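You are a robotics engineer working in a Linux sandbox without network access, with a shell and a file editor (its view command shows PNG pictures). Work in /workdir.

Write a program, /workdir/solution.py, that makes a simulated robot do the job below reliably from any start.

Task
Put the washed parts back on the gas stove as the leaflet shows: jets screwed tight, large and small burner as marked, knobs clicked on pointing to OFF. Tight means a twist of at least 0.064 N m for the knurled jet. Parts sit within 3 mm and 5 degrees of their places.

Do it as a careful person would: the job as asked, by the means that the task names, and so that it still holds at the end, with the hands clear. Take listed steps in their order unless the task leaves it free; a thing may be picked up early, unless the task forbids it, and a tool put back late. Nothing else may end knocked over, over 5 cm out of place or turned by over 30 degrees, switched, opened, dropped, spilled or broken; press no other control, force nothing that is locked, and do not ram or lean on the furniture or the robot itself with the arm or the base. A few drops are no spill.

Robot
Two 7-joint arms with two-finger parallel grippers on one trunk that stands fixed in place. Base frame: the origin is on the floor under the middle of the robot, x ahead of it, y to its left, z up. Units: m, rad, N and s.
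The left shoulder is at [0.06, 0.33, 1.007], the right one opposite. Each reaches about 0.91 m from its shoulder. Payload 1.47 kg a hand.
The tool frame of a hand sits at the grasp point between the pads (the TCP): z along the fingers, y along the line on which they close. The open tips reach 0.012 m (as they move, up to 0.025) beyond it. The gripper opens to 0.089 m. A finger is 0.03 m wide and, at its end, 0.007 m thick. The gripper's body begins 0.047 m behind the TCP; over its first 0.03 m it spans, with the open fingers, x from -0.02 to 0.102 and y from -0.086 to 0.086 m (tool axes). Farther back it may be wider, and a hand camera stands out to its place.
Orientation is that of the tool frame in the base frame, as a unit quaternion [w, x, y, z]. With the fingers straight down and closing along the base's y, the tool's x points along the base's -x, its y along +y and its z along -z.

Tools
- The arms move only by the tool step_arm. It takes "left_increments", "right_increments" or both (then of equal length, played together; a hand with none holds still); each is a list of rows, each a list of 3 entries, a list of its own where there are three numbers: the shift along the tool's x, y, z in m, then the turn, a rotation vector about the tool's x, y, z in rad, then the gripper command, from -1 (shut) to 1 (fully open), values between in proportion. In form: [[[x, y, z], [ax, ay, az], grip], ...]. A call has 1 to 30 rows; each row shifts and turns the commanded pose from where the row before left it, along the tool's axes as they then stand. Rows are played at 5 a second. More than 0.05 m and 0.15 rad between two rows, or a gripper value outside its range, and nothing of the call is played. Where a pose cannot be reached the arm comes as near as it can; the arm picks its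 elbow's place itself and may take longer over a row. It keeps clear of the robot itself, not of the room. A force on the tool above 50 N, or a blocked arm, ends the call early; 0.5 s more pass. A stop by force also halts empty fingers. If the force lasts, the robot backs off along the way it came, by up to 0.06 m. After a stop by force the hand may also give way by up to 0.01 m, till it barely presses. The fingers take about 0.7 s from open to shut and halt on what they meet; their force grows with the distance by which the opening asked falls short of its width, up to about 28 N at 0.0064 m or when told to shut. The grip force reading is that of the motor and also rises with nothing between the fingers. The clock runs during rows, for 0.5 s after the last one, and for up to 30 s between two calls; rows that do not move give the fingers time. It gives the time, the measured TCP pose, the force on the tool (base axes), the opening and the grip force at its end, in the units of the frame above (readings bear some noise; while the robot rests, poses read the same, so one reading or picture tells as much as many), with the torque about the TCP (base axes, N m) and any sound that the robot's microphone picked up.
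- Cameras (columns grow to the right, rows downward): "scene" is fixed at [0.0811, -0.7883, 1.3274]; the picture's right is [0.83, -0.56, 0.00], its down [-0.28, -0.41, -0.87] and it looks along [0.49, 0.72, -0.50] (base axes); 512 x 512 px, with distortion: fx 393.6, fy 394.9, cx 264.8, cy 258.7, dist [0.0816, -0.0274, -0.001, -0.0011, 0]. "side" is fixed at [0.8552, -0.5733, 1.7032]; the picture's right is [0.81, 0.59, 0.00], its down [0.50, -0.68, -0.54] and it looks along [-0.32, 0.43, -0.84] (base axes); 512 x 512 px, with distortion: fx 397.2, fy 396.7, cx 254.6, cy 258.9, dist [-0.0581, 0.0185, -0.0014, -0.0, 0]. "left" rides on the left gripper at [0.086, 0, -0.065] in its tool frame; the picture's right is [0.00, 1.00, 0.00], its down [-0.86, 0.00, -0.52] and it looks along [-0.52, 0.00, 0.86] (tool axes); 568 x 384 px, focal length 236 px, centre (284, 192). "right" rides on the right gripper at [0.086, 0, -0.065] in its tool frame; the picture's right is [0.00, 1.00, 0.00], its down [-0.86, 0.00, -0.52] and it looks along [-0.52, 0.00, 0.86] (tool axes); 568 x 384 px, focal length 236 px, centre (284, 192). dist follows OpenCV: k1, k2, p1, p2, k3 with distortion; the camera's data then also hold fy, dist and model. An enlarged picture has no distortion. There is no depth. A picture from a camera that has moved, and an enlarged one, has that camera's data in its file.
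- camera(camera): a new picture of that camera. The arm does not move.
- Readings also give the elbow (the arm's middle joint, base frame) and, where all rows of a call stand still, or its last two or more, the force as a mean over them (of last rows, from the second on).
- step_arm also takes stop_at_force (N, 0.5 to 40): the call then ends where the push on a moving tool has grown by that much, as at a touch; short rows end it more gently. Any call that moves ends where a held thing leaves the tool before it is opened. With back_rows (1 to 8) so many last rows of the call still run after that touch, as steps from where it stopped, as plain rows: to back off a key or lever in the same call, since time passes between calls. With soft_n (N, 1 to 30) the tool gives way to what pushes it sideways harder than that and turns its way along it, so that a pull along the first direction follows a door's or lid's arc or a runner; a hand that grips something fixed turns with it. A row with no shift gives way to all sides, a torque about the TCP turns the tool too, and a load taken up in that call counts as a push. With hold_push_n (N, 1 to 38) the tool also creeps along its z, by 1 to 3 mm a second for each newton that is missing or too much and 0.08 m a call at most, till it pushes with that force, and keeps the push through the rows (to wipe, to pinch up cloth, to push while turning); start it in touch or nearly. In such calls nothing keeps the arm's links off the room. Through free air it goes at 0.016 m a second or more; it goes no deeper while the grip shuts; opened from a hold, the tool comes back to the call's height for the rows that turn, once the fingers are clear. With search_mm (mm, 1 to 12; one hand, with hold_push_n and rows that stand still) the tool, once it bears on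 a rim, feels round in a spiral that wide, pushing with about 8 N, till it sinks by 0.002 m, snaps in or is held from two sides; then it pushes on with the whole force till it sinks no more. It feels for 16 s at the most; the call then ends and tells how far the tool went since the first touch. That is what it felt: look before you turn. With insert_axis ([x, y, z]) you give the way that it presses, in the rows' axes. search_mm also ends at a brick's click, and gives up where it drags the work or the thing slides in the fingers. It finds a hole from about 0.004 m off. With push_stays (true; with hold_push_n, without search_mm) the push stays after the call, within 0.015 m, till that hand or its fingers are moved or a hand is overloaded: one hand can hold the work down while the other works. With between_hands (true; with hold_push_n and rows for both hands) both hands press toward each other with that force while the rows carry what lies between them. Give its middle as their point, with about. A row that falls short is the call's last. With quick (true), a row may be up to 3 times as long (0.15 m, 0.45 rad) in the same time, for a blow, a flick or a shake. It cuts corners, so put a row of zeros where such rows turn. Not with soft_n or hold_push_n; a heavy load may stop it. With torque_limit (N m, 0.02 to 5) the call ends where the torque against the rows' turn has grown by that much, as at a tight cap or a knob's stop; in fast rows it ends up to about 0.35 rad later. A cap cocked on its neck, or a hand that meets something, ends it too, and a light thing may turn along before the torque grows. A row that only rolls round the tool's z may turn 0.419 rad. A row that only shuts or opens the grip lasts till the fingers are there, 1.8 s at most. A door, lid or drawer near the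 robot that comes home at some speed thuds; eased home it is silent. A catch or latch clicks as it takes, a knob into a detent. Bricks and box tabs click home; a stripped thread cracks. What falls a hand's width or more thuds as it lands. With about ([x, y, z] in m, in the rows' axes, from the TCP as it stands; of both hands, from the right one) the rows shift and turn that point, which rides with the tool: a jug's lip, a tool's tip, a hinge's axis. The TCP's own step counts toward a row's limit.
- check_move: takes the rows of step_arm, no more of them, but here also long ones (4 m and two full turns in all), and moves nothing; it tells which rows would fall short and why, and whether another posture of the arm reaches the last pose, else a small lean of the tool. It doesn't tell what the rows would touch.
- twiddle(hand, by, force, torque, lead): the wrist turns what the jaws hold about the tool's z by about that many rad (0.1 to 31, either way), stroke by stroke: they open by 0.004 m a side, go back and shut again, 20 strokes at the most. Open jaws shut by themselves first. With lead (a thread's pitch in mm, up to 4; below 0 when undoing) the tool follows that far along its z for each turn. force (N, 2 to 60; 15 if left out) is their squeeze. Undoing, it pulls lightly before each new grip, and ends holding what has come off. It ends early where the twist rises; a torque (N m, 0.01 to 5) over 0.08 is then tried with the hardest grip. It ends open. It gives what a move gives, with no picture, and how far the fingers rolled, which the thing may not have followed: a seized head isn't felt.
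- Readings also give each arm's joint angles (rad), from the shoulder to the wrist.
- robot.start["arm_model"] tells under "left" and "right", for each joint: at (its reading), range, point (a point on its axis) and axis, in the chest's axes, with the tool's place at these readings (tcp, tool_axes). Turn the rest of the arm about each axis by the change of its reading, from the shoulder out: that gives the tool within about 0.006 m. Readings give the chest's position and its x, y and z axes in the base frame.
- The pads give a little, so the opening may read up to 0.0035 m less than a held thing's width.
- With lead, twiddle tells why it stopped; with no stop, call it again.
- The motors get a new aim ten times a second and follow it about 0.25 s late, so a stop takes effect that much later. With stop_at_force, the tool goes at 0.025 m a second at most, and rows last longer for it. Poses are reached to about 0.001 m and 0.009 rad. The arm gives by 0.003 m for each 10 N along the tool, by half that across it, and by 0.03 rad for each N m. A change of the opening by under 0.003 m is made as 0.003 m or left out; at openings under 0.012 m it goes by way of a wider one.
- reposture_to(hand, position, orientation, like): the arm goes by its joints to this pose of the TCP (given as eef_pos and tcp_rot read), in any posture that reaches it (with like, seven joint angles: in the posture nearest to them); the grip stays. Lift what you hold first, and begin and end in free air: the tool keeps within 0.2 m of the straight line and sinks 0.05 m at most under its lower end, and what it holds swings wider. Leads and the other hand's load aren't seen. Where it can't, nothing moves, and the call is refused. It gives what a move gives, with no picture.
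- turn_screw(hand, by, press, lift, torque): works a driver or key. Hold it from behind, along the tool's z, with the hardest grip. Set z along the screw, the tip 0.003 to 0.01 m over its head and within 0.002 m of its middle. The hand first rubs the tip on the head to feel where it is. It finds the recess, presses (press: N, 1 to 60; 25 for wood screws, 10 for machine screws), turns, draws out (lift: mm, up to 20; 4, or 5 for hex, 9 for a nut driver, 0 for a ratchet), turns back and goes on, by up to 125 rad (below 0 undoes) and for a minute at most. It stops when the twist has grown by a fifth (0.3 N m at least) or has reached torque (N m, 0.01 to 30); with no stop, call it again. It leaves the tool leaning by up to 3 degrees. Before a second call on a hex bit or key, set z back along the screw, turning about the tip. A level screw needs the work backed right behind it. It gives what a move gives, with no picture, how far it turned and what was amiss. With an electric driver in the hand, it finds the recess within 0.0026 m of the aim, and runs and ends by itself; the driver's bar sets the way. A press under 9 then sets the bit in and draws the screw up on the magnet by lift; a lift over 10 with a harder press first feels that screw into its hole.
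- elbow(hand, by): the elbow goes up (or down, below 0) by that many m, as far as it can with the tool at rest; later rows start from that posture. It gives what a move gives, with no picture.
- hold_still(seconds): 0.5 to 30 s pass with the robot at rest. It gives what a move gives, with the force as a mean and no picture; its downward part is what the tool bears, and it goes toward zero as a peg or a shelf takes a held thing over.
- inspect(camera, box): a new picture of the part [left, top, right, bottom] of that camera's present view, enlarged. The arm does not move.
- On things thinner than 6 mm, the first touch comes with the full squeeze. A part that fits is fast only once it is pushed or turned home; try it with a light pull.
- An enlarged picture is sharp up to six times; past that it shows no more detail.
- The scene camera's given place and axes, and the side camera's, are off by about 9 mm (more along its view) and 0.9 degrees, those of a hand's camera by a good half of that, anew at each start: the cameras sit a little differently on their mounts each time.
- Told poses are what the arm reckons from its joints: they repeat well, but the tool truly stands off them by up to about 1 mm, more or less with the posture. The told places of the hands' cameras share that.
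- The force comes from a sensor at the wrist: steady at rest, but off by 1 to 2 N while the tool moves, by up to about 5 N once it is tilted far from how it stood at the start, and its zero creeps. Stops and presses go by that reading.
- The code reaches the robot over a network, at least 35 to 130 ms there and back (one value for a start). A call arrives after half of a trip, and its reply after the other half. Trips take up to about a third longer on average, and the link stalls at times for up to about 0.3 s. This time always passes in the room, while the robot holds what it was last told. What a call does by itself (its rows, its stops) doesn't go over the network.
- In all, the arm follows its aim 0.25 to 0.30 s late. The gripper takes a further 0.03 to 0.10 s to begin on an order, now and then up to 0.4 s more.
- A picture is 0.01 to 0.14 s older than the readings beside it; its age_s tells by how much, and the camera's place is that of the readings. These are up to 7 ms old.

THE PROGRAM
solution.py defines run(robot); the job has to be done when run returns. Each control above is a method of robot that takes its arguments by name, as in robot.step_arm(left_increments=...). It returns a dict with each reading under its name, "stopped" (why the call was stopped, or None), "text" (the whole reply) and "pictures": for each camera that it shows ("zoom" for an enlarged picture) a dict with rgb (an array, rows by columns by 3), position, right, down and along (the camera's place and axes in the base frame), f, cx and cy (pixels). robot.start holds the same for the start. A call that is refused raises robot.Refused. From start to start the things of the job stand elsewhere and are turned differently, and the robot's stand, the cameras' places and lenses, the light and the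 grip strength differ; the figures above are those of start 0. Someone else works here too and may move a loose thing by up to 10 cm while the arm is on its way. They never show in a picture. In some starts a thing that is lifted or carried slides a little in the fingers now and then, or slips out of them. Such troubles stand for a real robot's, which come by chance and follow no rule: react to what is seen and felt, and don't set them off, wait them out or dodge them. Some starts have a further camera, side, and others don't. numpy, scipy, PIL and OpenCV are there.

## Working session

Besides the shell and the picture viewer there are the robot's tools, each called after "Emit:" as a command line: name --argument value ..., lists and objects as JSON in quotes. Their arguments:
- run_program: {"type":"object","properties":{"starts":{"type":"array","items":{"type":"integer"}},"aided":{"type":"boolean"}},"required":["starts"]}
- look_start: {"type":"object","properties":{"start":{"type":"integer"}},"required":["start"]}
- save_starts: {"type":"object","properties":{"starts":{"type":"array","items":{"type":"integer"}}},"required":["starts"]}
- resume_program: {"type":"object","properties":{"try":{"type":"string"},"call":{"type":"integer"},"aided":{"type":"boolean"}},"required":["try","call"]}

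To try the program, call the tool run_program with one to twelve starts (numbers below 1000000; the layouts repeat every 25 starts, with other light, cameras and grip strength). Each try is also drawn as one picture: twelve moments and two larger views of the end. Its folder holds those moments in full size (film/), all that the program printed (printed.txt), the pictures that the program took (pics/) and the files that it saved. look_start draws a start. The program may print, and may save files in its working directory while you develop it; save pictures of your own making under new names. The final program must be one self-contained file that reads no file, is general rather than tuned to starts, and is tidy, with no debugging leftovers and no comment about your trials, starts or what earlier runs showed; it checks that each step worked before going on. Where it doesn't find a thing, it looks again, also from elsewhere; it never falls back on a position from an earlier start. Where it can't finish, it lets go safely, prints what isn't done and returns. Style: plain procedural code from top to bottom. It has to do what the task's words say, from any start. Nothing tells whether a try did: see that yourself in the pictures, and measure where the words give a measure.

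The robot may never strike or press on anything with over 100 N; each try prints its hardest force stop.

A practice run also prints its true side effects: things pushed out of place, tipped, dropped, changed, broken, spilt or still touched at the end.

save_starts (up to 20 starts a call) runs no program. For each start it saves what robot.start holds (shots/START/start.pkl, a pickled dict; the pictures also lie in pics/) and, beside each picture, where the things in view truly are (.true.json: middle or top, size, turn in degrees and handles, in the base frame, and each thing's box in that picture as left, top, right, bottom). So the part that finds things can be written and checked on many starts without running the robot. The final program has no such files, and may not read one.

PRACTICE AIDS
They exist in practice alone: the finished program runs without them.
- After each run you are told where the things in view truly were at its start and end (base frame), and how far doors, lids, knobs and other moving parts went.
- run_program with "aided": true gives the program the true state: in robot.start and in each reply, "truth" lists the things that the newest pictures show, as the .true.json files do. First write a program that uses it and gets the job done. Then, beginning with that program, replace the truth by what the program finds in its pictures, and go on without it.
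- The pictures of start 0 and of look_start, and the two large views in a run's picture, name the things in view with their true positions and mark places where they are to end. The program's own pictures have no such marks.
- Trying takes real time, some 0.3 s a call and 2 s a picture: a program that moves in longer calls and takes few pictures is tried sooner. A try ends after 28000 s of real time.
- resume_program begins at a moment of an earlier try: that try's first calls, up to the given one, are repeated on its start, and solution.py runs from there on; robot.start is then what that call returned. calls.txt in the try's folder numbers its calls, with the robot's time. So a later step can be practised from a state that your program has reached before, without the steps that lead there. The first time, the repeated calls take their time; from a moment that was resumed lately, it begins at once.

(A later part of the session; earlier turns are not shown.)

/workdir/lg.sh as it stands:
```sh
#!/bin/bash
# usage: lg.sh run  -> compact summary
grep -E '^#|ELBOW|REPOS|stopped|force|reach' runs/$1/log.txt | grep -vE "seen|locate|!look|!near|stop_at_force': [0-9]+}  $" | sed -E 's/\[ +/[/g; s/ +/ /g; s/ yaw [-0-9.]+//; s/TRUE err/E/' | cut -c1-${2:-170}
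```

```bash
cd /workdir; ls runs | tail; cat ptest.py; ./lg.sh $(ls runs | grep ^016) | head -150
```

```text
010_start9
011_start9
012_start11
013_start9
014_start9
015_start9
016_start9
017_start9
018_start9
tmp
import sys,time,pickle,tr
for f in 'p1_head p2_vision p3_motion p4_find p5_scene p6_plan'.split(): exec(open(f+'.py').read())
np.set_printoptions(precision=3,suppress=True,linewidth=200)
def trace(*a):
    global LAST;LAST=a
KIND={'knurled jet':'jet','drip dish':'dish','gas knob':'knob','pan support':'support'}
def kind(n): return KIND.get(n) or n.replace('burner ','').replace('flame ','')
def tilt_of(r): return np.degrees(np.arctan2(r[2,0],-r[2,2]))
def make_scene(n):
    s=pickle.load(open(f'shots/{n}/start.pkl','rb'))
    class R: start=s
    T=tr.truth(n);c=[t for t in T if 'stove' in t['name']][0]['centre']
    scene=dict(hands=[make_hand(R,'left'),make_hand(R,'right')],stove=dict(pos=np.array([c[0]+0.03,c[1],0.808]),rot=np.eye(3)),parts=[],busy=None)
    for t in T:
        k=kind(t['name'])
        if k not in STOCK: continue
        rot=turn(UP*np.radians(t['yaw']+(45 if k=='support' else 90 if k=='knob' else 0)))
        z=t['foot_top_z'][0]
        if t['tilt']==90: rot=turn(UP*np.radians(LY))@turn([0,np.pi/2,0]);z=0.74
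        elif t['tilt']>2: rot=turn([0,np.radians(t['tilt'])*(-1 if t['centre'][0]<c[0] else 1),0])@rot;z=0.74
        scene['parts'].append(dict(resting(k,np.r_[t['centre'][:2],z],rot),seated=False))
    return scene
import os
LY=float(os.environ.get('LY',0));ONLY=os.environ.get('ONLY')
if __name__=='__main__':
  for n in map(int,sys.argv[1:]):
    scene=make_scene(n);print('---',n,scene['stove']['pos'])
    for name in('jet','dish','base','ring','cap','support','knob'):
        for size,post,stem in zip(('large','small'),POSTS,STEMS):
            k=name if name in STOCK else size+' '+name
            fixed=fixture(scene,*(('stem',stem) if name=='knob' else ('post',post)))
            seat=seat_for(scene,k,fixed)
            part=min((p for p in scene['parts'] if p['kind']==k and not p['seated']),key=lambda p:-np.sign(post[1])*p['pos'][1])
            while 1:
                t0=time.time()
                try: p=plan_for(scene,part,seat)
                except Trouble as e: print('!!!!',e);part.update(pos=seat['pos'],rot=seat['rot'],seated=True);break
                if ONLY and name!=ONLY and p['target'] is seat: part.update(pos=seat['pos'],rot=seat['rot'],seated=True);break
                h=p['hand'];g=part['rot'].T@p['rot']
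                print('%-10s %s cost %.1f gap %.0f t%4.0f | pick h%4.0f t%3.0f %s | place h%4.0f t%3.0f %s %.1fs'%(k,h['name'][0],LAST[3],p['gap']*1e3,np.degrees(np.arctan2(g[2,0],-g[2,2])),heading_of(p['rot']),tilt_of(p['rot']),np.round(posture(h,p['pos'],p['rot']),2),heading_of(p['end_rot']),tilt_of(p['end_rot']),'' if p['target'] is seat else 'STOP %s l%.0f'%(in_stove_frame(scene,p['target']['pos']),lean(p['target']['rot'])),time.time()-t0))
                part.update(pos=p['target']['pos'],rot=p['target']['rot'])
                if p['target'] is seat: part['seated']=True;break
# r stove 0 [0.646 -0.009 0.808] 0.5399 0.5864 [0.6221 0.7462]
# r mount [0.3937 -2.0439 1.3961] [-0.2546 -0.3625 0.1202] [0.5233 0.0348 0.8149 0.5231 -0.057 0.8151] [0.06 0.04 0.16 0.09 0.03 0.17 0.11 0.12 0.06 0.09 0.06 0.02 0.11 0
# l mount [-1.5767 6.6229 -8.2314] [-0.3435 0.1813 0.1048] [0.523 0.0354 0.8164 0.5224 -0.0561 0.8164] [0.13 0.04 0.24 0.21 0.19 0.06 0.22 0.18 0.1 0.14 0.08 0.1 0.08 0.0
# l labels [0.0546 -0.154 ]
 94.5 l n0 at [0.4199 0.4496 1.0595] h-0 t-0 err [-0.1 -0.4 -0.5] F [0.3 0.1 0.1] T [-0.04 0.05 0.01] w 88.8 q [16 -23 -28 121 -11 79 -8] e0.06 est 0.426 [0 78 -18] ELBOW
# l plan cost 0.0 gap 8 pick h-15 t-1 end h-30 t0 -> jet[[0.6493 0.0787 0.819 ] l0.0 y-0 s-1.00] 1.9902 2
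# l plan cost 0.1 gap 8 pick h-16 t0 end h-30 t0 -> jet[[0.6493 0.0787 0.819 ] l0.0 y-0 s-1.00] 1.8275 2
# l !hover jet[[0.4553 0.1838 0.7491] l0.0 y-0 s0.42] ov64 E [-0.7 -0.2 -1.1] tilt 0
# l !hold jet[[0.4559 0.1845 0.7723] l0.6 y-15 s0.57] moved [-0.1581 -0.6338 -0.5538] [-0.281 0.4053 0.0014] ov65 E [-0.1 0.6 0. ] tilt 1
# l !mate post[[0.6485 0.0818 0.8077] l0.0 y-0 s0.75] [-0.8158 3.0741 -0. ] ov66
# l !hold jet[[0.6107 0.1016 0.8207] l0.3 y-30 s0.52] moved [0.0916 0.3402 0.7538] [-0.2467 0.1413 0.0024] ov67 E [-0.3 -0.4 -0.5] tilt 1
# l !hold jet[[0.6487 0.0815 0.834 ] l0.3 y-30 s0.55] moved [0.2863 -0.2668 -1.2044] [-0.0175 -0.0222 -0.0018] ov68 E [-0.3 -0.5 -0.2] tilt 1
 141.7 l n7 at [0.6481 0.0818 0.8499] h-30 t-0 err [0.1 -0. 2. ] F [0.7 0.3 -0.1] T [-0.04 0.07 0.01] w 14.9 q [28 40 -7 80 5 61 -10] e-0.01 est 0.570 [1 61 -7] {'stop_at
# l !down jet[[0.6487 0.0824 0.8198] l0.3 y-30 s-1.00] 0.838 E [-0.3 0.4 0.6] tilt 0
# l !placed jet[[0.6481 0.0819 0.8192] l0.0 y-0 s0.44] [-0.4442 0.1149 0.2588] ov70 E [-0.9 -0.1 -0. ] tilt 0
# l strokes 60 0.7717 [0. 0. 0.0317] 0.0 [0.1601 0.1203 0.0862 0.0577 0.0349 0.0178 0.0064 0.0007 0.0007 0.0064 0.0177 0.0348 0.0575 0.0859 0.1201 0.1599]
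# l twist 0 0.0105 [3. -1.2 0.1]
# l twist 1 0.0199 [4.3 -2.3 -0.1]
# l twist 2 0.0198 [4. -1.5 0. ]
# l twist 3 0.02 [3.1 0. 0.3]
# l twist 4 0.0074 [5. -0.1 -0.1]
# l twist 5 0.0269 [5.2 0.8 -0.1]
# l twist 6 0.0279 [3.9 1.9 0.2]
# l twist 7 0.008 [4.1 2. 0.1]
# l twist 8 0.0073 [3.9 2. 0.2]
# l twist 9 0.1181 [3.9 1.6 -0.3]
# l twist 10 0.1393 [3.7 2.6 0.3]
# l twist 11 0.1501 [3.3 2.6 -0.1]
# l twist 12 0.1519 [2.9 1.7 0.1]
# l !tight jet[[0.6482 0.0812 0.8164] l0.0 y-0 s0.45] ov72 E [-0.8 -0.8 0.2] tilt 0
# r plan cost 0.0 gap 8 pick h30 t-0 end h15 t0 -> jet[[0.6485 -0.1013 0.819 ] l0.0 y-0 s-1.00] 1.9845 2
# r plan cost 0.0 gap 8 pick h16 t0 end h15 t0 -> jet[[0.6485 -0.1013 0.819 ] l0.0 y-0 s-1.00] 1.8112 2
# r !hover jet[[0.4479 0.0567 0.7487] l0.0 y0 s0.53] ov74 E [-0.1 -1.3 -1.5] tilt 0
 343.4 r n7 at [0.4475 0.0573 0.7808] h16 t-0 err [0. 1.1 0.9] F [0.2 0.1 0.4] T [-0.02 0.03 0.03] w 30.8 q [42 30 3 110 -2 41 31] e-0.01 est 0.473 [0 41 -29] {'stop_at_f
# r !hold jet[[0.448 0.056 0.7718] l1.3 y16 s0.53] moved [0.3471 1.4707 -0.2988] [1.1669 0.4391 -0.0085] ov75 E [-0. -1.2 -1.4] tilt 2
# r !mate post[[0.6494 -0.1027 0.8077] l0.0 y-0 s0.61] [0.8323 -1.3662 -0.0001] ov76
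# r !hold jet[[0.61 -0.1237 0.8213] l0.2 y30 s0.54] moved [-0.4221 -0.2121 0.2897] [-0.1756 -0.1506 0.0048] ov77 E [0. -1.6 -1. ] tilt 0
# r !hold jet[[0.6491 -0.101 0.8336] l0.2 y30 s0.55] moved [0.2762 -0.1266 -0.047 ] [-0.0731 -0.0231 -0.0012] ov78 E [0.1 -1. -1.7] tilt 0
 360.2 r n7 at [0.6481 -0.1016 0.8501] h30 t-0 err [-0.2 0.9 0.8] F [0. 0.1 0.4] T [-0.02 0.04 0.01] w 14.9 q [21 38 0 83 -1 59 -8] e-0.00 est 0.562 [-1 59 8] {'stop_at_f
# r !down jet[[0.6491 -0.1027 0.8182] l0.2 y30 s-1.00] -0.789 E [0.1 -0.7 -1.1] tilt 0
# r !placed jet[[0.649 -0.1029 0.8185] l0.0 y-0 s0.50] [-0.4107 -0.2862 -0.4477] ov80 E [-0. -0.9 -0.7] tilt 0
# r strokes 60 0.7717 [0. 0. 0.0317] 0.0 [0.1598 0.1199 0.0858 0.0574 0.0346 0.0176 0.0063 0.0007 0.0007 0.0065 0.0179 0.035 0.0578 0.0863 0.1204 0.1602]
# r twist 0 0.0122 [-4.1 1.6 0.1]
# r twist 1 0.0042 [-2.9 0. 0.4]
# r twist 2 -0.0099 [-0.8 1.8 0. ]
# r twist 3 -0.0005 [0.1 0.5 -0.1]
# r twist 4 0.0028 [-3. -0.5 1.1]
# r twist 5 0.0054 [-2.4 -1.3 0.5]
# r twist 6 0.0148 [-1.6 -2.3 0.3]
# r twist 7 0.0202 [1.3 -2.5 -0.1]
# r twist 8 0.0122 [0.5 -2.8 -0.5]
# r twist 9 0.1345 [-1. -2.9 0.5]
# r twist 10 0.135 [-1.3 -3.2 0.6]
# r twist 11 0.1459 [-1.2 -3.1 0.8]
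# r twist 12 0.144 [-0.7 -2.6 0.4]
# r !tight jet[[0.6482 -0.1032 0.8155] l0.0 y-0 s0.43] ov82 E [0.2 -1.2 -0.8] tilt 0
# l plan cost 0.0 gap 8 pick h0 t-0 end h-30 t0 -> dish[[0.6493 0.0787 0.8077] l0.0 y-0 s-1.00] 1.5666 2
# l plan cost 0.0 gap 8 pick h-0 t-0 end h-30 t0 -> dish[[0.6493 0.0787 0.8077] l0.0 y-0 s-1.00] 1.3683 2
# l !hover dish[[0.5034 0.2976 0.7497] l0.0 y0 s0.69] ov84 E [-0.6 -0.4 0.2] tilt 0
# l !hold dish[[0.5029 0.2951 0.7816] l9.2 y-0 s0.49] moved [-0.6598 2.0497 10.0159] [-9.2993 -0.2423 -0.0191] ov85 E [-0.1 0.1 -0. ] tilt 10
# l !mate post[[0.6474 0.0815 0.8077] l0.0 y-0 s0.50] [-1.8793 2.8363 -0. ] ov86
# l !hold dish[[0.6376 0.158 0.8448] l0.2 y-30 s0.51] moved [-0.3749 0.2413 0.4911] [-0.5871 -0.2583 -0.0022] ov87 E [-0.3 0. -0.7] tilt 0
# l !hold dish[[0.6486 0.0821 0.8456] l0.4 y-30 s0.56] moved [0.4006 -0.3237 0.013 ] [-0.1487 -0.0713 0.0001] ov88 E [-0.5 0.1 0.1] tilt 1
# l !down dish[[0.6484 0.0809 0.8084] l0.3 y-30 s-1.00] 0.665 E [0.4 -0.1 -0.1] tilt 1
# l !placed dish[[0.6477 0.081 0.8079] l0.0 y-0 s0.53] [0.2641 -0.5437 0.1933] ov90 E [-0.3 -0. 0.4] tilt 0
# r plan cost 0.1 gap 8 pick h15 t-0 end h15 t0 -> dish[[0.6485 -0.1013 0.8077] l0.0 y-0 s-1.00] 1.6544 2
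# r plan cost 0.1 gap 8 pick h15 t-0 end h15 t0 -> dish[[0.6485 -0.1013 0.8077] l0.0 y-0 s-1.00] 1.4604 2
# r !hover dish[[0.445 -0.3355 0.7487] l0.0 y-0 s0.66] ov92 E [0. -1.5 -0.8] tilt 0
# r !hold dish[[0.4462 -0.3405 0.7806] l9.6 y15 s0.56] moved [-0.5976 3.6274 9.8378] [-9.6362 -0.3948 -0.0345] ov93 E [-0. -1.5 -1. ] tilt 10
# r !mate post[[0.6481 -0.1033 0.8077] l0.0 y-0 s0.42] [-0.4665 -2.0185 -0. ] ov94
# r !hold dish[[0.599 -0.0401 0.8448] l0.1 y0 s0.55] moved [0.5745 0.363 0.5025] [-0.3268 0.0158 -0.0004] ov95 E [-0. -1.1 -1.7] tilt 1
# r !hold dish[[0.6467 -0.1028 0.8449] l0.2 y0 s0.54] moved [-0.2709 -0.0689 0.0403] [-0.1522 -0.0848 -0.0002] ov96 E [-0.3 -0.7 -1.6] tilt 1
# r !down dish[[0.6474 -0.1028 0.8071] l0.2 y0 s-1.00] -0.6961 E [-0.5 -0.8 -1.4] tilt 0
# r !placed dish[[0.6475 -0.103 0.8068] l0.0 y-0 s0.51] [-0.6077 0.2802 -0.8728] ov98 E [-0.5 -1. -0.7] tilt 0
# r plan cost 0.0 gap 8 pick h-15 t11 end h30 t10 -> large base[[0.6493 0.0787 0.8107] l0.0 y-0 s-1.00] 1.2272 2
# r plan cost 0.0 gap 8 pick h-15 t10 end h30 t10 -> large base[[0.6493 0.0787 0.8107] l0.0 y-0 s-1.00] 1.2271 2
# r !hover large base[[0.7442 -0.457 0.7486] l0.0 y0 s0.54] ov100 E [0.2 -1. -1.4] tilt 0
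# r !hold large base[[0.744 -0.4582 0.7784] l0.1 y-15 s0.54] moved [0.2051 1.0906 -0.2993] [-0.1876 -0.0002 -0.0334] ov101 E [-0. -1.2 -1.6] tilt 0
# r !mate post[[0.6485 0.0807 0.8077] l0.0 y-0 s0.47] [-0.8718 2.0333 -0. ] ov102
# r !hold large base[[0.6034 0.0518 0.8349] l0.2 y30 s0.55] moved [-0.7279 0.0518 -0.2883] [0.0321 0.0666 0.0055] ov103 E [0.4 -1.2 -1.1] tilt 0
# r !hold large base[[0.6474 0.0813 0.8466] l0.2 y30 s0.57] moved [-0.4614 -0.0382 0.253 ] [-0.0989 -0.0844 -0.0192] ov104 E [0.5 -0.6 -1.4] tilt 0
# r !down large base[[0.6489 0.0811 0.8097] l0.2 y30 s-1.00] -0.9556 E [-0. -0.8 -1.3] tilt 0
# r !placed large base[[0.6488 0.0809 0.8092] l0.0 y-0 s0.56] [0.3315 0.1513 -1.4917] ov106 E [-0.2 -1.1 -1.8] tilt 0
# l plan cost 0.0 gap 8 pick h15 t10 end h-30 t10 -> small base[[0.6485 -0.1013 0.8107] l0.0 y-0 s-1.00] 1.5326 2
# l plan cost 0.0 gap 8 pick h15 t10 end h-30 t10 -> small base[[0.6485 -0.1013 0.8107] l0.0 y-0 s-1.00] 1.3323 2
# l !hover small base[[0.6945 0.4192 0.7496] l0.0 y0 s0.53] ov108 E [-0.5 -0.8 -0.4] tilt 0
# l !hold small base[[0.694 0.4191 0.7762] l0.8 y15 s0.58] moved [0.2956 -0.1483 0.0338] [-0.3063 -1.016 -0.0524] ov109 E [0.2 -0.8 -0.8] tilt 0
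# l !mate post[[0.6471 -0.1026 0.8077] l0.0 y-0 s0.49] [-1.4036 -1.3109 -0. ] ov110
# l !hold small base[[0.6091 -0.0794 0.8343] l0.8 y-30 s0.59] moved [-0.2007 0.1433 0.3457] [0.0456 0.5031 0.0072] ov111 E [-0.2 -0.4 -0.7] tilt 1
# l !hold small base[[0.6462 -0.1027 0.8467] l0.4 y-30 s0.57] moved [-0.0324 -0.2178 -0.4747] [-0.021 -0.6503 -0.0041] ov112 E [-0.8 -0.8 -0.3] tilt 1
# l !down small base[[0.6477 -0.1023 0.811 ] l0.5 y-30 s-1.00] 0.3088 E [-0.2 -0.4 -0. ] tilt 0
# l !placed small base[[0.6478 -0.103 0.8107] l0.0 y-0 s0.55] [0.6853 -0.4081 -0.0295] ov114 E [-1.2 -1. -0.3] tilt 0
# l plan cost 0.0 gap 8 pick h15 t-0 end h-30 t0 -> large ring[[0.6488 0.0809 0.8407] l0.0 y-0 s-1.00] 1.5746 2
# l plan cost 0.0 gap 8 pick h15 t0 end h-30 t0 -> large ring[[0.6488 0.0809 0.8407] l0.0 y-0 s-1.00] 1.5746 2
# l !hover large ring[[0.6175 0.4436 0.7494] l0.0 y0 s0.59] ov116 E [-0.5 -0.4 -0.1] tilt 0
# l !hold large ring[[0.6165 0.4442 0.7789] l0.2 y15 s0.69] moved [-1.0577 -0.3608 -0.0275] [0.0148 -0.2094 -0.0001] ov117 E [-0.5 -0.8 -0.6] tilt 0
# l !mate large base[[0.6482 0.0816 0.8092] l0.0 y-0 s0.43] [-0.5748 0.6778 0. ] ov118 E [-0.8 -0.4 -1.8] tilt 0
# l !hold large ring[[0.5909 0.1155 0.8513] l0.1 y-30 s0.68] moved [0.1587 -0.2339 -0.1751] [-0.0131 0.3315 0.0029] ov119 E [-0.1 -0.5 -0.2] tilt 0
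# l !hold large ring[[0.6483 0.0811 0.8555] l0.1 y-30 s0.67] moved [-0.2006 0.3664 0.2935] [0.0179 -0.1523 0. ] ov120 E [-0.7 0.1 -1. ] tilt 0
# l !down large ring[[0.649 0.0812 0.84 ] l0.0 y-30 s-1.00] -0.6752 E [-1. 0.2 -1.5] tilt 0
# l !placed large ring[[0.649 0.0809 0.8409] l0.0 y-0 s0.51] [0.7416 -0.6321 0.1935] ov122 E [-0. -0.1 0.4] tilt 0
# r plan cost 0.0 gap 8 pick h-29 t0 end h15 t0 -> small ring[[0.6478 -0.103 0.8407] l0.0 y-0 s-1.00] 1.7903 2
# r plan cost 0.0 gap 8 pick h-30 t-0 end h15 t0 -> small ring[[0.6478 -0.103 0.8407] l0.0 y-0 s-1.00] 2.0309 2
# r !hover small ring[[0.609 -0.43 0.7486] l0.0 y-0 s0.60] ov124 E [-0. -1. -0.9] tilt 0
# r !hold small ring[[0.6089 -0.4305 0.7757] l0.2 y-30 s0.70] moved [-0.0377 0.9837 -0.0661] [0.0071 -0.1165 0.0026] ov125 E [-0.1 -1.5 -1.8] tilt 0
# r !mate small base[[0.6491 -0.1035 0.8107] l0.0 y-0 s0.56] [1.268 -0.5064 -0.0001] ov126 E [0.1 -1.5 -0.3] tilt 0
# r !hold small ring[[0.5948 -0.1178 0.8529] l0.1 y14 s0.70] moved [-0.6993 0.3845 -0.0064] [-0.0502 0.0074 -0. ] ov127 E [-0.2 -0.8 -1.6] tilt 0
# r !hold small ring[[0.6484 -0.103 0.8566] l0.2 y14 s0.70] moved [-0.1009 0.0634 0.2852] [0.0268 -0.0716 0.0005] ov128 E [0.5 -0.9 -1.9] tilt 0
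# r !down small ring[[0.6492 -0.1033 0.8394] l0.2 y14 s-1.00] -1.2795 E [0.3 -1.2 -2.1] tilt 0
# r !placed small ring[[0.6493 -0.1032 0.8397] l0.0 y-0 s0.62] [0.1923 0.273 -1.0098] ov130 E [0.3 -1.2 -0.8] tilt 0
# r plan cost 0.3 gap 8 pick h44 t7 end h30 t10 -> large cap[[0.649 0.0809 0.846 ] l0.0 y-0 s-1.00] 1.781 2
# r plan cost 0.4 gap 8 pick h-77 t10 end h30 t10 -> large cap[[0.649 0.0809 0.846 ] l0.0 y-0 s-1.00] 2.1818 2
# r !hover large cap[[0.5175 -0.4653 0.7485] l0.0 y-2 s0.57] ov132 E [0.5 -1.3 -1.7] tilt 0
# r !hold large cap[[0.5169 -0.4661 0.778 ] l0.9 y-77 s0.53] moved [-0.3954 0.1611 -0.111 ] [-0.1086 1.0749 -0.018 ] ov133 E [0.9 -1. -2.2] tilt 0
# r !mate large ring[[0.6496 0.0798 0.8409] l0.0 y-0 s0.40] [0.6355 -1.1561 -0. ] ov134 E [0.6 -1.2 0.4] tilt 0
# r !hold large cap[[0.588 0.045 0.8545] l1.8 y30 s0.64] moved [-2.786 1.1972 3.9581] [0.1614 1.5438 0.0244] ov135 E [-0.2 -1.1 -2.7] tilt 1
# r !hold large cap[[0.649 0.0799 0.8645] l0.2 y29 s0.59] moved [-0.0205 0.0119 0.1977] [-0.1452 -0.2828 -0.0207] ov136 E [-0. -1.1 -2.7] tilt 0
# r !down large cap[[0.6495 0.0793 0.8441] l0.3 y30 s-1.00] -1.8831 E [-0.4 -1.7 -3.1] tilt 1
# r !placed large cap[[0.6496 0.0793 0.844 ] l0.0 y-0 s0.47] [-0.0106 -0.4412 -1.9588] ov138 E [-0.4 -1.7 -2.1] tilt 0
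# l plan cost 0.7 gap 8 pick h-90 t6 end h-30 t10 -> small cap[[0.6493 -0.1032 0.846 ] l0.0 y-0 s-1.00] 2.553 2
# l plan cost 0.5 gap 8 pick h90 t10 end h-30 t10 -> small cap[[0.6493 -0.1032 0.846 ] l0.0 y-0 s-1.00] 2.1408 2
# l !hover small cap[[0.4798 0.4201 0.7497] l0.0 y-0 s0.60] ov140 E [-0.2 0.1 -0.4] tilt 0
 920.2 l n0 at [0.4804 0.4215 0.7769] h90 t10 err [0.6 -0.4 0.1] F [0.2 -0.4 -0.3] T [0.05 0.04 0.01] w 88.8 q [3 13 -12 138 -16 28 95] e-0.01 est 0.347 [21 29 97] ELBOW 
# l !hold small cap[[0.4794 0.4199 0.7757] l0.5 y90 s0.56] moved [-0.6996 -0.0732 0.6819] [0.1347 0.4612 0.022 ] ov141 E [0.4 -1.1 -1.4] tilt 1
# l !mate small ring[[0.6481 -0.1024 0.8397] l0.0 y-0 s0.58] [-1.1403 0.8406 0.0001] ov142 E [-0.9 -0.4 -0.8] tilt 0
# l !hold small cap[[0.6031 -0.0753 0.8568] l0.3 y-30 s0.61] moved [-0.2247 -0.313 -0.5031] [0.1713 0.32 0.0276] ov143 E [-0.9 -0.3 -1.3] tilt 1
# l !hold small cap[[0.6494 -0.1025 0.8615] l0.5 y-30 s0.51] moved [0.2229 0.1759 0.3085] [0.1357 -0.3999 0.0226] ov144 E [-0.6 -0.5 -1.7] tilt 1
# l !down small cap[[0.6485 -0.1032 0.8452] l0.5 y-30 s-1.00] -0.8173 E [-0.5 -1.2 -2. ] tilt 1
# l !placed small cap[[0.6479 -0.1034 0.845 ] l0.0 y-0 s0.59] [-0.2835 -0.9497 -1.0309] ov146 E [-1.1 -0.4 -1.2] tilt 0
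# l plan cost 0.1 gap 8 pick h-45 t-0 end h-45 t0 -> support[[0.6477 0.081 0.8067] l0.0 y45 s-1.00] 1.2271 2
# l TROUBLE the support is not where it was
# l plan cost 0.1 gap 8 pick h-46 t-0 end h-45 t0 -> support[[0.6477 0.081 0.8067] l0.0 y45 s-1.00] 1.2345 2
# l plan cost 0.1 gap 8 pick h-46 t-0 end h-45 t0 -> support[[0.6477 0.081 0.8067] l0.0 y45 s-1.00] 1.2358 2
# l !hover support[[0.6003 0.2983 0.749 ] l0.0 y44 s0.68] ov151 E [-0.7 -0.7 -1. ] tilt 0
# l !hold support[[0.5998 0.2989 0.793 ] l0.4 y-46 s0.59] moved [-0.3446 -0.231 0.1507] [-0.0231 -0.118 0.236 ] ov152 E [0. -0.2 -1. ] tilt 0
# l !mate dish[[0.6475 0.0809 0.8079] l0.0 y-0 s0.41] [-0.1656 -0.0519 -0. ] ov153 E [-0.5 -0.1 0.4] tilt 0
# l !hold support[[0.6263 0.1016 0.8661] l0.3 y-45 s0.58] moved [0.2697 -0.1075 0.0756] [0.0518 0.127 -0.0202] ov154 E [-0.6 -0.3 -1.9] tilt 0
# l !hold support[[0.6475 0.0805 0.8314] l0.4 y-45 s0.56] moved [-0.1631 -0.0272 0.2079] [-0.0595 -0.0029 -0.0394] ov155 E [-0.4 -0.3 -1.6] tilt 0
 1007.3 l n7 at [0.6154 0.1136 0.8851] h-45 t0 err [-0. -0.2 1.6] F [-0.1 -0.2 -1.9] T [0.08 0.01 -0.01] w 6.8 q [6 30 19 92 -10 60 -17] e0.03 est 0.535 [0 59 -24] {'stop
# l !down support[[0.6475 0.0815 0.8066] l0.3 y-45 s-1.00] -0.0756 E [-0.4 -0.4 -1.4] tilt 0
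# l !placed support[[0.6475 0.0813 0.8064] l0.0 y45 s0.61] [-0.0253 0.3913 -0.3252] ov157 E [-0.5 -0.7 -1.6] tilt 0
# r plan cost 0.1 gap 8 pick h45 t-0 end h45 t0 -> support[[0.6475 -0.103 0.8067] l0.0 y45 s-1.00] 1.4379 2
# r plan cost 0.1 gap 8 pick h45 t-0 end h45 t0 -> support[[0.6475 -0.103 0.8067] l0.0 y45 s-1.00] 1.238 2
# r !hover support[[0.6652 -0.3062 0.7479] l0.0 y45 s0.63] ov159 E [0.2 -1.2 -2.1] tilt 0
# r !hold support[[0.6662 -0.3068 0.7925] l0.2 y45 s0.59] moved [-0.5727 1.4259 0.0347] [0.0065 0.014 0.0894] ov160 E [0.2 -1.9 -2.5] tilt 0
# r !mate dish[[0.6477 -0.1034 0.8068] l0.0 y-0 s0.42] [0.2662 -0.3965 0. ] ov161 E [-0.3 -1.4 -0.7] tilt 0
# r !hold support[[0.6279 -0.1244 0.8587] l0.2 y45 s0.55] moved [0.3056 -0.3566 0.2385] [-0.0139 0.0335 -0.0179] ov162 E [-0.1 -1.5 -2.3] tilt 0
# r !hold support[[0.6483 -0.103 0.831 ] l0.2 y45 s0.53] moved [-0.046 0.2795 -0.0227] [0.0058 -0.0457 0.039 ] ov163 E [0.2 -1.1 -2. ] tilt 0
# r !down support[[0.6472 -0.1042 0.8056] l0.3 y45 s-1.00] -1.1292 E [0.1 -1.4 -2.4] tilt 0
# r !placed support[[0.6472 -0.1044 0.8052] l0.0 y45 s0.54] [-0.5068 -0.982 -1.4875] ov165 E [0.2 -1.4 -2.8] tilt 0
```

```bash
cd /workdir && diff <(cat p1_head.py p2_vision.py p3_motion.py p4_find.py p5_scene.py p6_plan.py p7_handle.py dbg.py) solution.py | tail -70; cat runs/018*/log.txt | cut -c1-260 | tail -60
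```

```text
1303,1365c4,8
<     hands = [make_hand(robot, "left"), make_hand(robot, "right")]
<     scene = dict(hands=hands, parts=[], busy=hands[1])
<     park(hands[0])
<     find_stove(scene, hands[1])
<     set_stove(scene, *np.mean([calibrate(scene, hand) for hand in hands[::-1]], axis=0), STEMS[0])
<     sizes = read_labels(scene, hands[0])
<     survey(scene, list(STOCK))
<     park(scene["busy"])
<     for name in SEATS:
<         for size, post, stem in zip(sizes, POSTS, STEMS):
<             fixed = fixture(scene, "stem", stem) if name == "knob" else fixture(scene, "post", post)
<             install(scene, name if name in STOCK else size + " " + name, fixed)
<     park(scene["busy"])
< 
< np.set_printoptions(precision=4, suppress=True, linewidth=250)
< _KIND={'knurled jet':'jet','drip dish':'dish','gas knob':'knob','pan support':'support'}
< def _kind(n): return _KIND.get(n) or n.replace('burner ','').replace('flame ','')
< def _truth(hand):
<     rb=hand["robot"]
<     if 'truth' not in rb.start: return []
<     T=[]
<     for cam in ('side' if 'side' in rb.start['pictures'] else 'scene',):
<         t=rb.camera(camera=cam).get('truth',[]);T+=t['things'] if isinstance(t,dict) else t
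<     return T
< def _tilt(r): return np.degrees(np.arctan2(r[2,0],-r[2,2]))
< def _fmt(hand,x):
<     if isinstance(x,dict) and 'kind' in x:
<         s='%s[%s l%.1f y%.0f s%.2f]'%(x['kind'],np.round(x['pos'],4),lean(x['rot']),np.degrees(np.arctan2(x['rot'][1,0],x['rot'][0,0])),x.get('score',-1))
<         return s
<     if isinstance(x,dict) and 'end_rot' in x:
<         return 'cost %.1f gap %.0f pick h%.0f t%.0f end h%.0f t%.0f -> %s'%(x['cost'],x['gap']*1e3,heading_of(x['rot']),_tilt(x['rot']),heading_of(x['end_rot']),_tilt(x['end_rot']),_fmt(hand,x['target']))
<     if isinstance(x,(np.ndarray,float,list)):
<         try: return str(np.round(x,4))
<         except Exception: pass
<     return str(x)
< _LOG=open('log.txt','w',buffering=1)
< def trace(hand, tag, *a):
<     if tag == "play":
<         r = hand["reply"]
<         extra = [l[:160] for l in r['text'].split('\n') if not l.startswith(('left_', 'right_', 'chest', 'time_s', 'stopped')) and 'joints allow' not in l and 'stops so far' not in l]
<         p=posture(hand,hand['at'],hand['axes'])
<         s="  %6.1f %s n%d at %s h%.0f t%.0f err %s F %s T %s w %.1f q %s e%.2f est %.3f %s %s %s %s" % (r["time_s"], hand["name"][0], a[0], hand["at"],heading_of(hand['axes']),_tilt(hand['axes']), np.round((hand["at"] - hand["pos"]) * 1e3, 1), hand["force"], hand["torque"], hand["opening"] * 1e3,np.degrees(hand['joints']).round().astype(int),elbow_out(hand),p[0],np.round(p[1:]).astype(int), a[1] or "", (r["stopped"] or "")[:90], " | ".join(extra))
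<     else:
<         s="# %s %s "%(hand['name'][0],tag)+' '.join(_fmt(hand,x) for x in a)
<         if tag.startswith('!'):
<             if _VIEWS and tag!='!down':
<                 v=_VIEWS[-1];im=cv2.resize(v['picture']['rgb'],None,fx=1.5,fy=1.5,interpolation=cv2.INTER_CUBIC)[...,::-1].copy()
<                 for p in project(v,visible_edges(a[0],v)[0]): cv2.circle(im,tuple(int(q) for q in np.clip((p+.5)*1.5*16-8,-1e6,1e6)),14,(0,0,255),-1,cv2.LINE_AA,4)
<                 cv2.imwrite('ov_%03d.jpg'%len(_VIEWS),im);s+=' ov%d'%len(_VIEWS)
<             T=[t for t in _truth(hand) if _kind(t['name'])==a[0]['kind']]
<             if T:
<                 t=min(T,key=lambda t:np.linalg.norm(np.array(t['centre'])-middle(a[0])))
<                 s+='  TRUE err %s tilt %s yaw %s'%(np.round((middle(a[0])-t['centre'])*1e3,1),t['tilt'],t['yaw'])
<     _LOG.write(s+'\n')
< _VIEWS=[]
< _photograph=photograph
< def photograph(*a):
<     v=_photograph(*a)
<     if len(_VIEWS)>3: _VIEWS[-4]=None
<     _VIEWS.append(v)
<     import pickle
<     pickle.dump((dict(v['picture'],rgb=cv2.imencode('.png',v['picture']['rgb'])[1]),a[0]['mount'],v['tool'],v['opening']),open('view_%03d.pkl'%len(_VIEWS),'wb'))
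<     return v
---
>     robot.step_arm(right_increments=[[[0,0,0],[0,-0.065,0],-1]]+[[[0,0,0],[0,0,0],-1]]*2,about=[0,0,0.04])
>     for k in range(22):
>         r=robot.step_arm(right_increments=[[[0,0,0.001 if k>1 else 0.005],[0,0,0],-1]]*(1 if k<14 else 2)+[[[0,0,0],[0,0,0],-1]]*2)
>         print(k,r['right_eef_pos'],r['right_wrist_force'],[l for l in r['text'].split('\n') if not any(w in l for w in KNOWN)])
>     print(r['text'])cat: 'runs/018*/log.txt': No such file or directory
```

```bash
cd /workdir && cat runs/018*/printed.txt | cut -c1-200; tail -12 solution.py; ./lg.sh 016_start9 | tail -24;  python ptest.py 1
```

```text
0 [0.5222, -0.0562, 0.8694] [-0.1, 0.1, -0.1] ['left_mean force: [0.35, -0.29, -0.02]', 'right_mean force: [-0.16, 0.39, -0.22]']
1 [0.5221, -0.0564, 0.8647] [-0.1, -0.1, 0.1] ['left_mean force: [0.37, -0.29, -0.01]', 'right_mean force: [0.0, -0.07, -0.03]']
2 [0.5222, -0.0564, 0.8637] [0.0, 0.2, 0.0] ['left_mean force: [0.37, -0.29, 0.0]', 'right_mean force: [-0.04, 0.11, -0.07]']
3 [0.5219, -0.0564, 0.8624] [-0.1, -0.2, 0.0] ['left_mean force: [0.37, -0.27, 0.03]', 'right_mean force: [-0.16, -0.05, -0.07]']
4 [0.5218, -0.0558, 0.8615] [-0.1, 0.2, -0.1] ['left_mean force: [0.4, -0.26, 0.04]', 'right_mean force: [0.08, 0.14, -0.08]']
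5 [0.5219, -0.0557, 0.8612] [-0.1, 0.0, 1.5] ['left_mean force: [0.41, -0.28, 0.04]', 'right_mean force: [-0.25, -0.1, 1.19]']
6 [0.5218, -0.0557, 0.8611] [-0.5, -0.2, 2.7] ['left_mean force: [0.4, -0.31, 0.06]', 'right_mean force: [-0.48, -0.23, 2.6]']
7 [0.5218, -0.0557, 0.8611] [-1.2, -0.7, 4.5] ['left_mean force: [0.41, -0.33, 0.05]', 'right_mean force: [-1.19, -0.67, 4.45]']
8 [0.5218, -0.0557, 0.861] [-1.9, -1.0, 6.3] ['left_mean force: [0.43, -0.36, 0.05]', 'right_mean force: [-1.94, -1.11, 6.19]']
9 [0.5217, -0.0557, 0.861] [-2.8, -1.6, 7.9] ['left_mean force: [0.43, -0.35, 0.07]', 'right_mean force: [-2.69, -1.57, 7.9]']
10 [0.5217, -0.0556, 0.861] [-3.4, -2.0, 9.7] ['left_mean force: [0.41, -0.32, 0.04]', 'right_mean force: [-3.5, -2.04, 9.65]']
11 [0.5214, -0.0559, 0.8541] [-0.1, -0.4, 0.7] ['left_mean force: [0.43, -0.32, 0.05]', 'right_mean force: [-2.54, -1.45, 7.41]']
12 [0.5218, -0.0559, 0.8536] [-0.1, 0.0, -0.2] ['left_mean force: [0.41, -0.34, 0.12]', 'right_mean force: [-0.26, -0.08, -0.07]']
13 [0.5215, -0.0558, 0.8526] [-0.3, 0.0, -0.2] ['left_mean force: [0.4, -0.32, 0.12]', 'right_mean force: [-0.26, -0.09, -0.15]']
14 [0.5217, -0.0558, 0.8505] [-0.3, -0.1, -0.2] ['left_mean force: [0.39, -0.34, 0.13]', 'right_mean force: [-0.36, 0.14, -0.18]']
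15 [0.5217, -0.0557, 0.8501] [-0.8, 0.0, 2.4] ['left_mean force: [0.38, -0.35, 0.11]', 'right_mean force: [-0.91, -0.17, 1.94]']
16 [0.5217, -0.0556, 0.85] [-2.4, -1.0, 5.9] ['left_mean force: [0.43, -0.34, 0.11]', 'right_mean force: [-2.36, -1.05, 5.88]']
17 [0.5217, -0.0556, 0.85] [-4.2, -2.3, 9.5] ['left_mean force: [0.4, -0.34, 0.09]', 'right_mean force: [-4.16, -2.16, 9.5]']
18 [0.5216, -0.0556, 0.8496] [-5.7, -3.0, 13.1] ['left_mean force: [0.38, -0.33, 0.08]', 'right_mean force: [-5.84, -3.12, 13.03]']
19 [0.5217, -0.0556, 0.8496] [-7.5, -4.1, 16.5] ['left_mean force: [0.41, -0.34, 0.1]', 'right_mean force: [-7.51, -4.15, 16.59]']
20 [0.5217, -0.0556, 0.8495] [-9.0, -5.3, 20.1] ['left_mean force: [0.38, -0.35, 0.1]', 'right_mean force: [-9.1, -5.14, 19.96]']
21 [0.5212, -0.0556, 0.8487] [-12.4, -6.6, 23.1] ['left_mean force: [0.46, -0.34, 0.04]', 'right_mean force: [-12.07, -6.69, 22.99]', 'heard: snap']
time_s: 1184.6
left_eef_pos: [0.4195, 0.4494, 1.0592]
left_tcp_rot: [0.002, 1.0, -0.002, 0.0]
left_wrist_force: [0.4, -0.4, 0.1]
left_mean force: [0.46, -0.34, 0.04]
left_wrist_torque: [0.07, 0.09, -0.01]
left_width: 0.0884
left_grip_force: 0.0
left_joint angles: [-0.281, -0.337, -0.035, 2.115, -0.009, 1.363, -0.316]
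left_elbow: [0.0141, 0.319, 1.301]
right_eef_pos: [0.5212, -0.0556, 0.8487]
right_tcp_rot: [-0.003, 1.0, 0.002, 0.001]
right_wrist_force: [-12.4, -6.6, 23.1]
right_mean force: [-12.07, -6.69, 22.99]
right_wrist_torque: [-0.27, 0.06, 0.03]
right_width: 0.01
right_grip_force: 28.1
right_joint angles: [0.695, 0.363, -0.175, 1.932, 0.087, 0.85, 0.471]
right_elbow: [0.183, -0.2389, 1.262]
right joints allow a turn about the tool's z of: [3.142, -4.189]
chest position: [-0.0005, -0.0, 1.007]
chest axes: [[1.0, 0.0, 0.0007], [0.0, 1.0, 0.0001], [-0.0007, -0.0001, 1.0]]
heard: snap
import numpy as np
KNOWN=('eef_pos','tcp_rot','wrist_','_width','grip_force','joint','elbow','chest','time_s')
def run(robot):
    robot.step_arm(right_increments=[[[0,0,0],[0,-0.065,0],-1]]+[[[0,0,0],[0,0,0],-1]]*2,about=[0,0,0.04])
    for k in range(22):
        r=robot.step_arm(right_increments=[[[0,0,0.001 if k>1 else 0.005],[0,0,0],-1]]*(1 if k<14 else 2)+[[[0,0,0],[0,0,0],-1]]*2)
        print(k,r['right_eef_pos'],r['right_wrist_force'],[l for l in r['text'].split('\n') if not any(w in l for w in KNOWN)])
    print(r['text'])
# r !hold support[[0.6483 -0.103 0.831 ] l0.2 y45 s0.53] moved [-0.046 0.2795 -0.0227] [0.0058 -0.0457 0.039 ] ov163 E [0.2 -1.1 -2. ] tilt 0
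# r !down support[[0.6472 -0.1042 0.8056] l0.3 y45 s-1.00] -1.1292 E [0.1 -1.4 -2.4] tilt 0
# r !placed support[[0.6472 -0.1044 0.8052] l0.0 y45 s0.54] [-0.5068 -0.982 -1.4875] ov165 E [0.2 -1.4 -2.8] tilt 0
# r plan cost 0.3 gap 8 pick h131 t-1 end h-0 t0 -> knob[[0.5231 0.0353 0.8107] l0.0 y-0 s-1.00] 2.178 2
# r plan cost 0.4 gap 8 pick h131 t-0 end h-0 t0 -> knob[[0.5231 0.0353 0.8107] l0.0 y-0 s-1.00] 2.1916 2
# r !hover knob[[0.4101 -0.0205 0.748 ] l0.0 y131 s0.56] ov167 E [0.1 -1.5 -2. ] tilt 0
# r !hold knob[[0.41 -0.0219 0.7752] l4.6 y131 s0.41] moved [-0.2205 -1.0255 -1.8352] [-0.061 -4.6199 -0.0728] ov168 E [0.4 -1.3 0.2] tilt 0
# r !mate stem[[0.5225 0.0349 0.8077] l0.0 y-0 s0.78] [-0.6806 -0.3106 -0. ] ov169
# r !hold knob[[0.4807 0.0345 0.8232] l0.7 y-0 s0.55] moved [1.6882 2.285 0.3736] [-0.0027 0.5999 0.1382] ov170 E [-0.4 -1.6 -0.8] tilt 4
# r !hold knob[[0.5232 0.0351 0.8352] l0.1 y-0 s0.54] moved [-0.1376 0.1599 0.144 ] [-0.0637 -0.1915 0.0383] ov171 E [0.2 -0.9 -0.8] tilt 4
 1104.7 r n7 at [0.5197 0.0368 0.8616] h-0 t4 err [0.6 0.5 6.7] F [-1.1 -0.6 0.4] T [-0.01 0.02 0.03] w 10.0 q [50 27 -12 100 4 50 37] e0.02 est 0.507 [-3 50 -42] {'stop_
# r !down knob[[0.5225 0.0354 0.822 ] l0.0 y-0 s-1.00] 11.2838 E [0.5 -1.6 -1. ] tilt 4
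 1109.6 r n29 at [0.5194 0.0368 0.8605] h-0 t4 err [0.4 0.6 18.9] F [-0.9 -0.6 -0.5] T [-0.09 0.12 0.02] w 10.0 q [50 27 -12 100 4 50 37] e0.02 est 0.508 [-3 50 -42] {'st
# r !placed knob[[0.5215 0.0347 0.8085] l0.0 y-0 s0.47] [-0.9439 -0.2103 -2.2171] ov173 E [-0.5 -1.3 -2.5] tilt 0
# r plan cost 0.6 gap 8 pick h140 t-2 end h-0 t0 -> knob[[0.5227 -0.0567 0.8107] l0.0 y-0 s-1.00] 2.4379 2
# r plan cost 0.6 gap 8 pick h140 t-0 end h-0 t0 -> knob[[0.5227 -0.0567 0.8107] l0.0 y-0 s-1.00] 2.4456 2
# r !hover knob[[0.4216 -0.1524 0.7483] l0.0 y140 s0.48] ov175 E [0.6 -1.4 -1.7] tilt 0
# r !hold knob[[0.4216 -0.153 0.7761] l3.6 y140 s0.50] moved [0.6406 -0.7186 -1.4644] [-0.0545 -3.6393 -0.0337] ov176 E [0.1 -1.5 0.1] tilt 0
# r !mate stem[[0.5224 -0.057 0.8077] l0.0 y-0 s0.80] [-0.3633 -0.225 -0. ] ov177
# r !hold knob[[0.4795 -0.0576 0.8244] l0.2 y-1 s0.55] moved [1.1222 1.9739 -0.1839] [-0.2967 -0.2135 0.3161] ov178 E [0.6 -0.6 0.4] tilt 3
# r !hold knob[[0.5231 -0.057 0.8359] l0.0 y0 s0.55] moved [0.212 0.0641 0.0704] [0.0212 -0.0656 -0.0055] ov179 E [0.1 -1. -0.1] tilt 4
 1157.0 r n8 at [0.5187 -0.0559 0.8606] h0 t4 err [-0.2 -0.3 7.5] F [0. 0.2 -0.2] T [-0.04 0.01 0.04] w 10.0 q [42 17 -11 114 2 45 30] e0.01 est 0.454 [-3 45 -33] {'stop_
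# r !down knob[[0.5218 -0.0571 0.8217] l0.1 y0 s-1.00] 11.0387 E [-0.2 -1.1 -0.3] tilt 4
# r !placed knob[[0.5216 -0.0569 0.8087] l0.0 y1 s0.58] [-0.7669 0.0237 -1.9611] ov181 E [-0.4 -0.9 -2.3] tilt 0
--- 1 [ 0.748 -0.068  0.808]
jet        l cost 3.0 gap 8 t  10 | pick h  -1 t 10 [ 0.47 10.36 30.49 39.91] | place h -30 t 10  0.4s
jet        r cost 4.0 gap 8 t  20 | pick h -11 t 20 [  0.37 -46.28  18.91 -78.04] | place h  15 t 20  1.0s
dish       l cost 2.0 gap 8 t   0 | pick h   0 t  0 [ 0.45  0.   38.36  4.59] | place h  45 t  0  0.1s
dish       r cost 1.6 gap 8 t   0 | pick h -15 t  0 [ 0.44  0.   37.46 -4.74] | place h -30 t  0  0.1s
large base r cost 1.6 gap 8 t  20 | pick h -15 t 20 [ 0.59 -1.38 34.44 -3.25] | place h  30 t 20  0.2s
small base l cost 2.6 gap 8 t  40 | pick h  65 t 40 [  0.57  52.87  49.47 104.05] | place h -15 t 40  0.2s
large ring l cost 3.6 gap 8 t  17 | pick h -43 t 17 [  0.48 -25.73  30.3  -68.67] | place h -30 t 17  0.1s
small ring r cost 2.6 gap 8 t   0 | pick h -25 t  0 [  0.6    0.    57.77 -10.64] | place h  15 t  0  0.0s
large cap  r cost 2.5 gap 8 t  24 | pick h -73 t 24 [  0.45 -42.86  31.73 -94.96] | place h  30 t 24  0.1s
small cap  r cost 3.5 gap 8 t  30 | pick h  54 t 30 [ 0.64 -1.66 32.73 -2.92] | place h  45 t 30  0.1s
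!!!! no way was found to take hold of the support
support    r cost 1.6 gap 8 t  10 | pick h -45 t 10 [  0.57  -9.57  49.88 -52.71] | place h  45 t 10  0.1s
knob       l cost 2.0 gap 8 t   0 | pick h  -6 t  0 [ 0.45  0.   39.75 23.69] | place h   0 t  0  0.0s
knob       l cost 4.6 gap 8 t   0 | pick h  -8 t 24 [ 0.5  36.77 32.78 71.56] | place h   0 t  0 STOP [-0.11  0.12  0.  ] l0 0.1s
knob       r cost 2.2 gap 8 t   0 | pick h   0 t  0 [  0.62   0.    70.52 -33.46] | place h   0 t  0  0.0s
```

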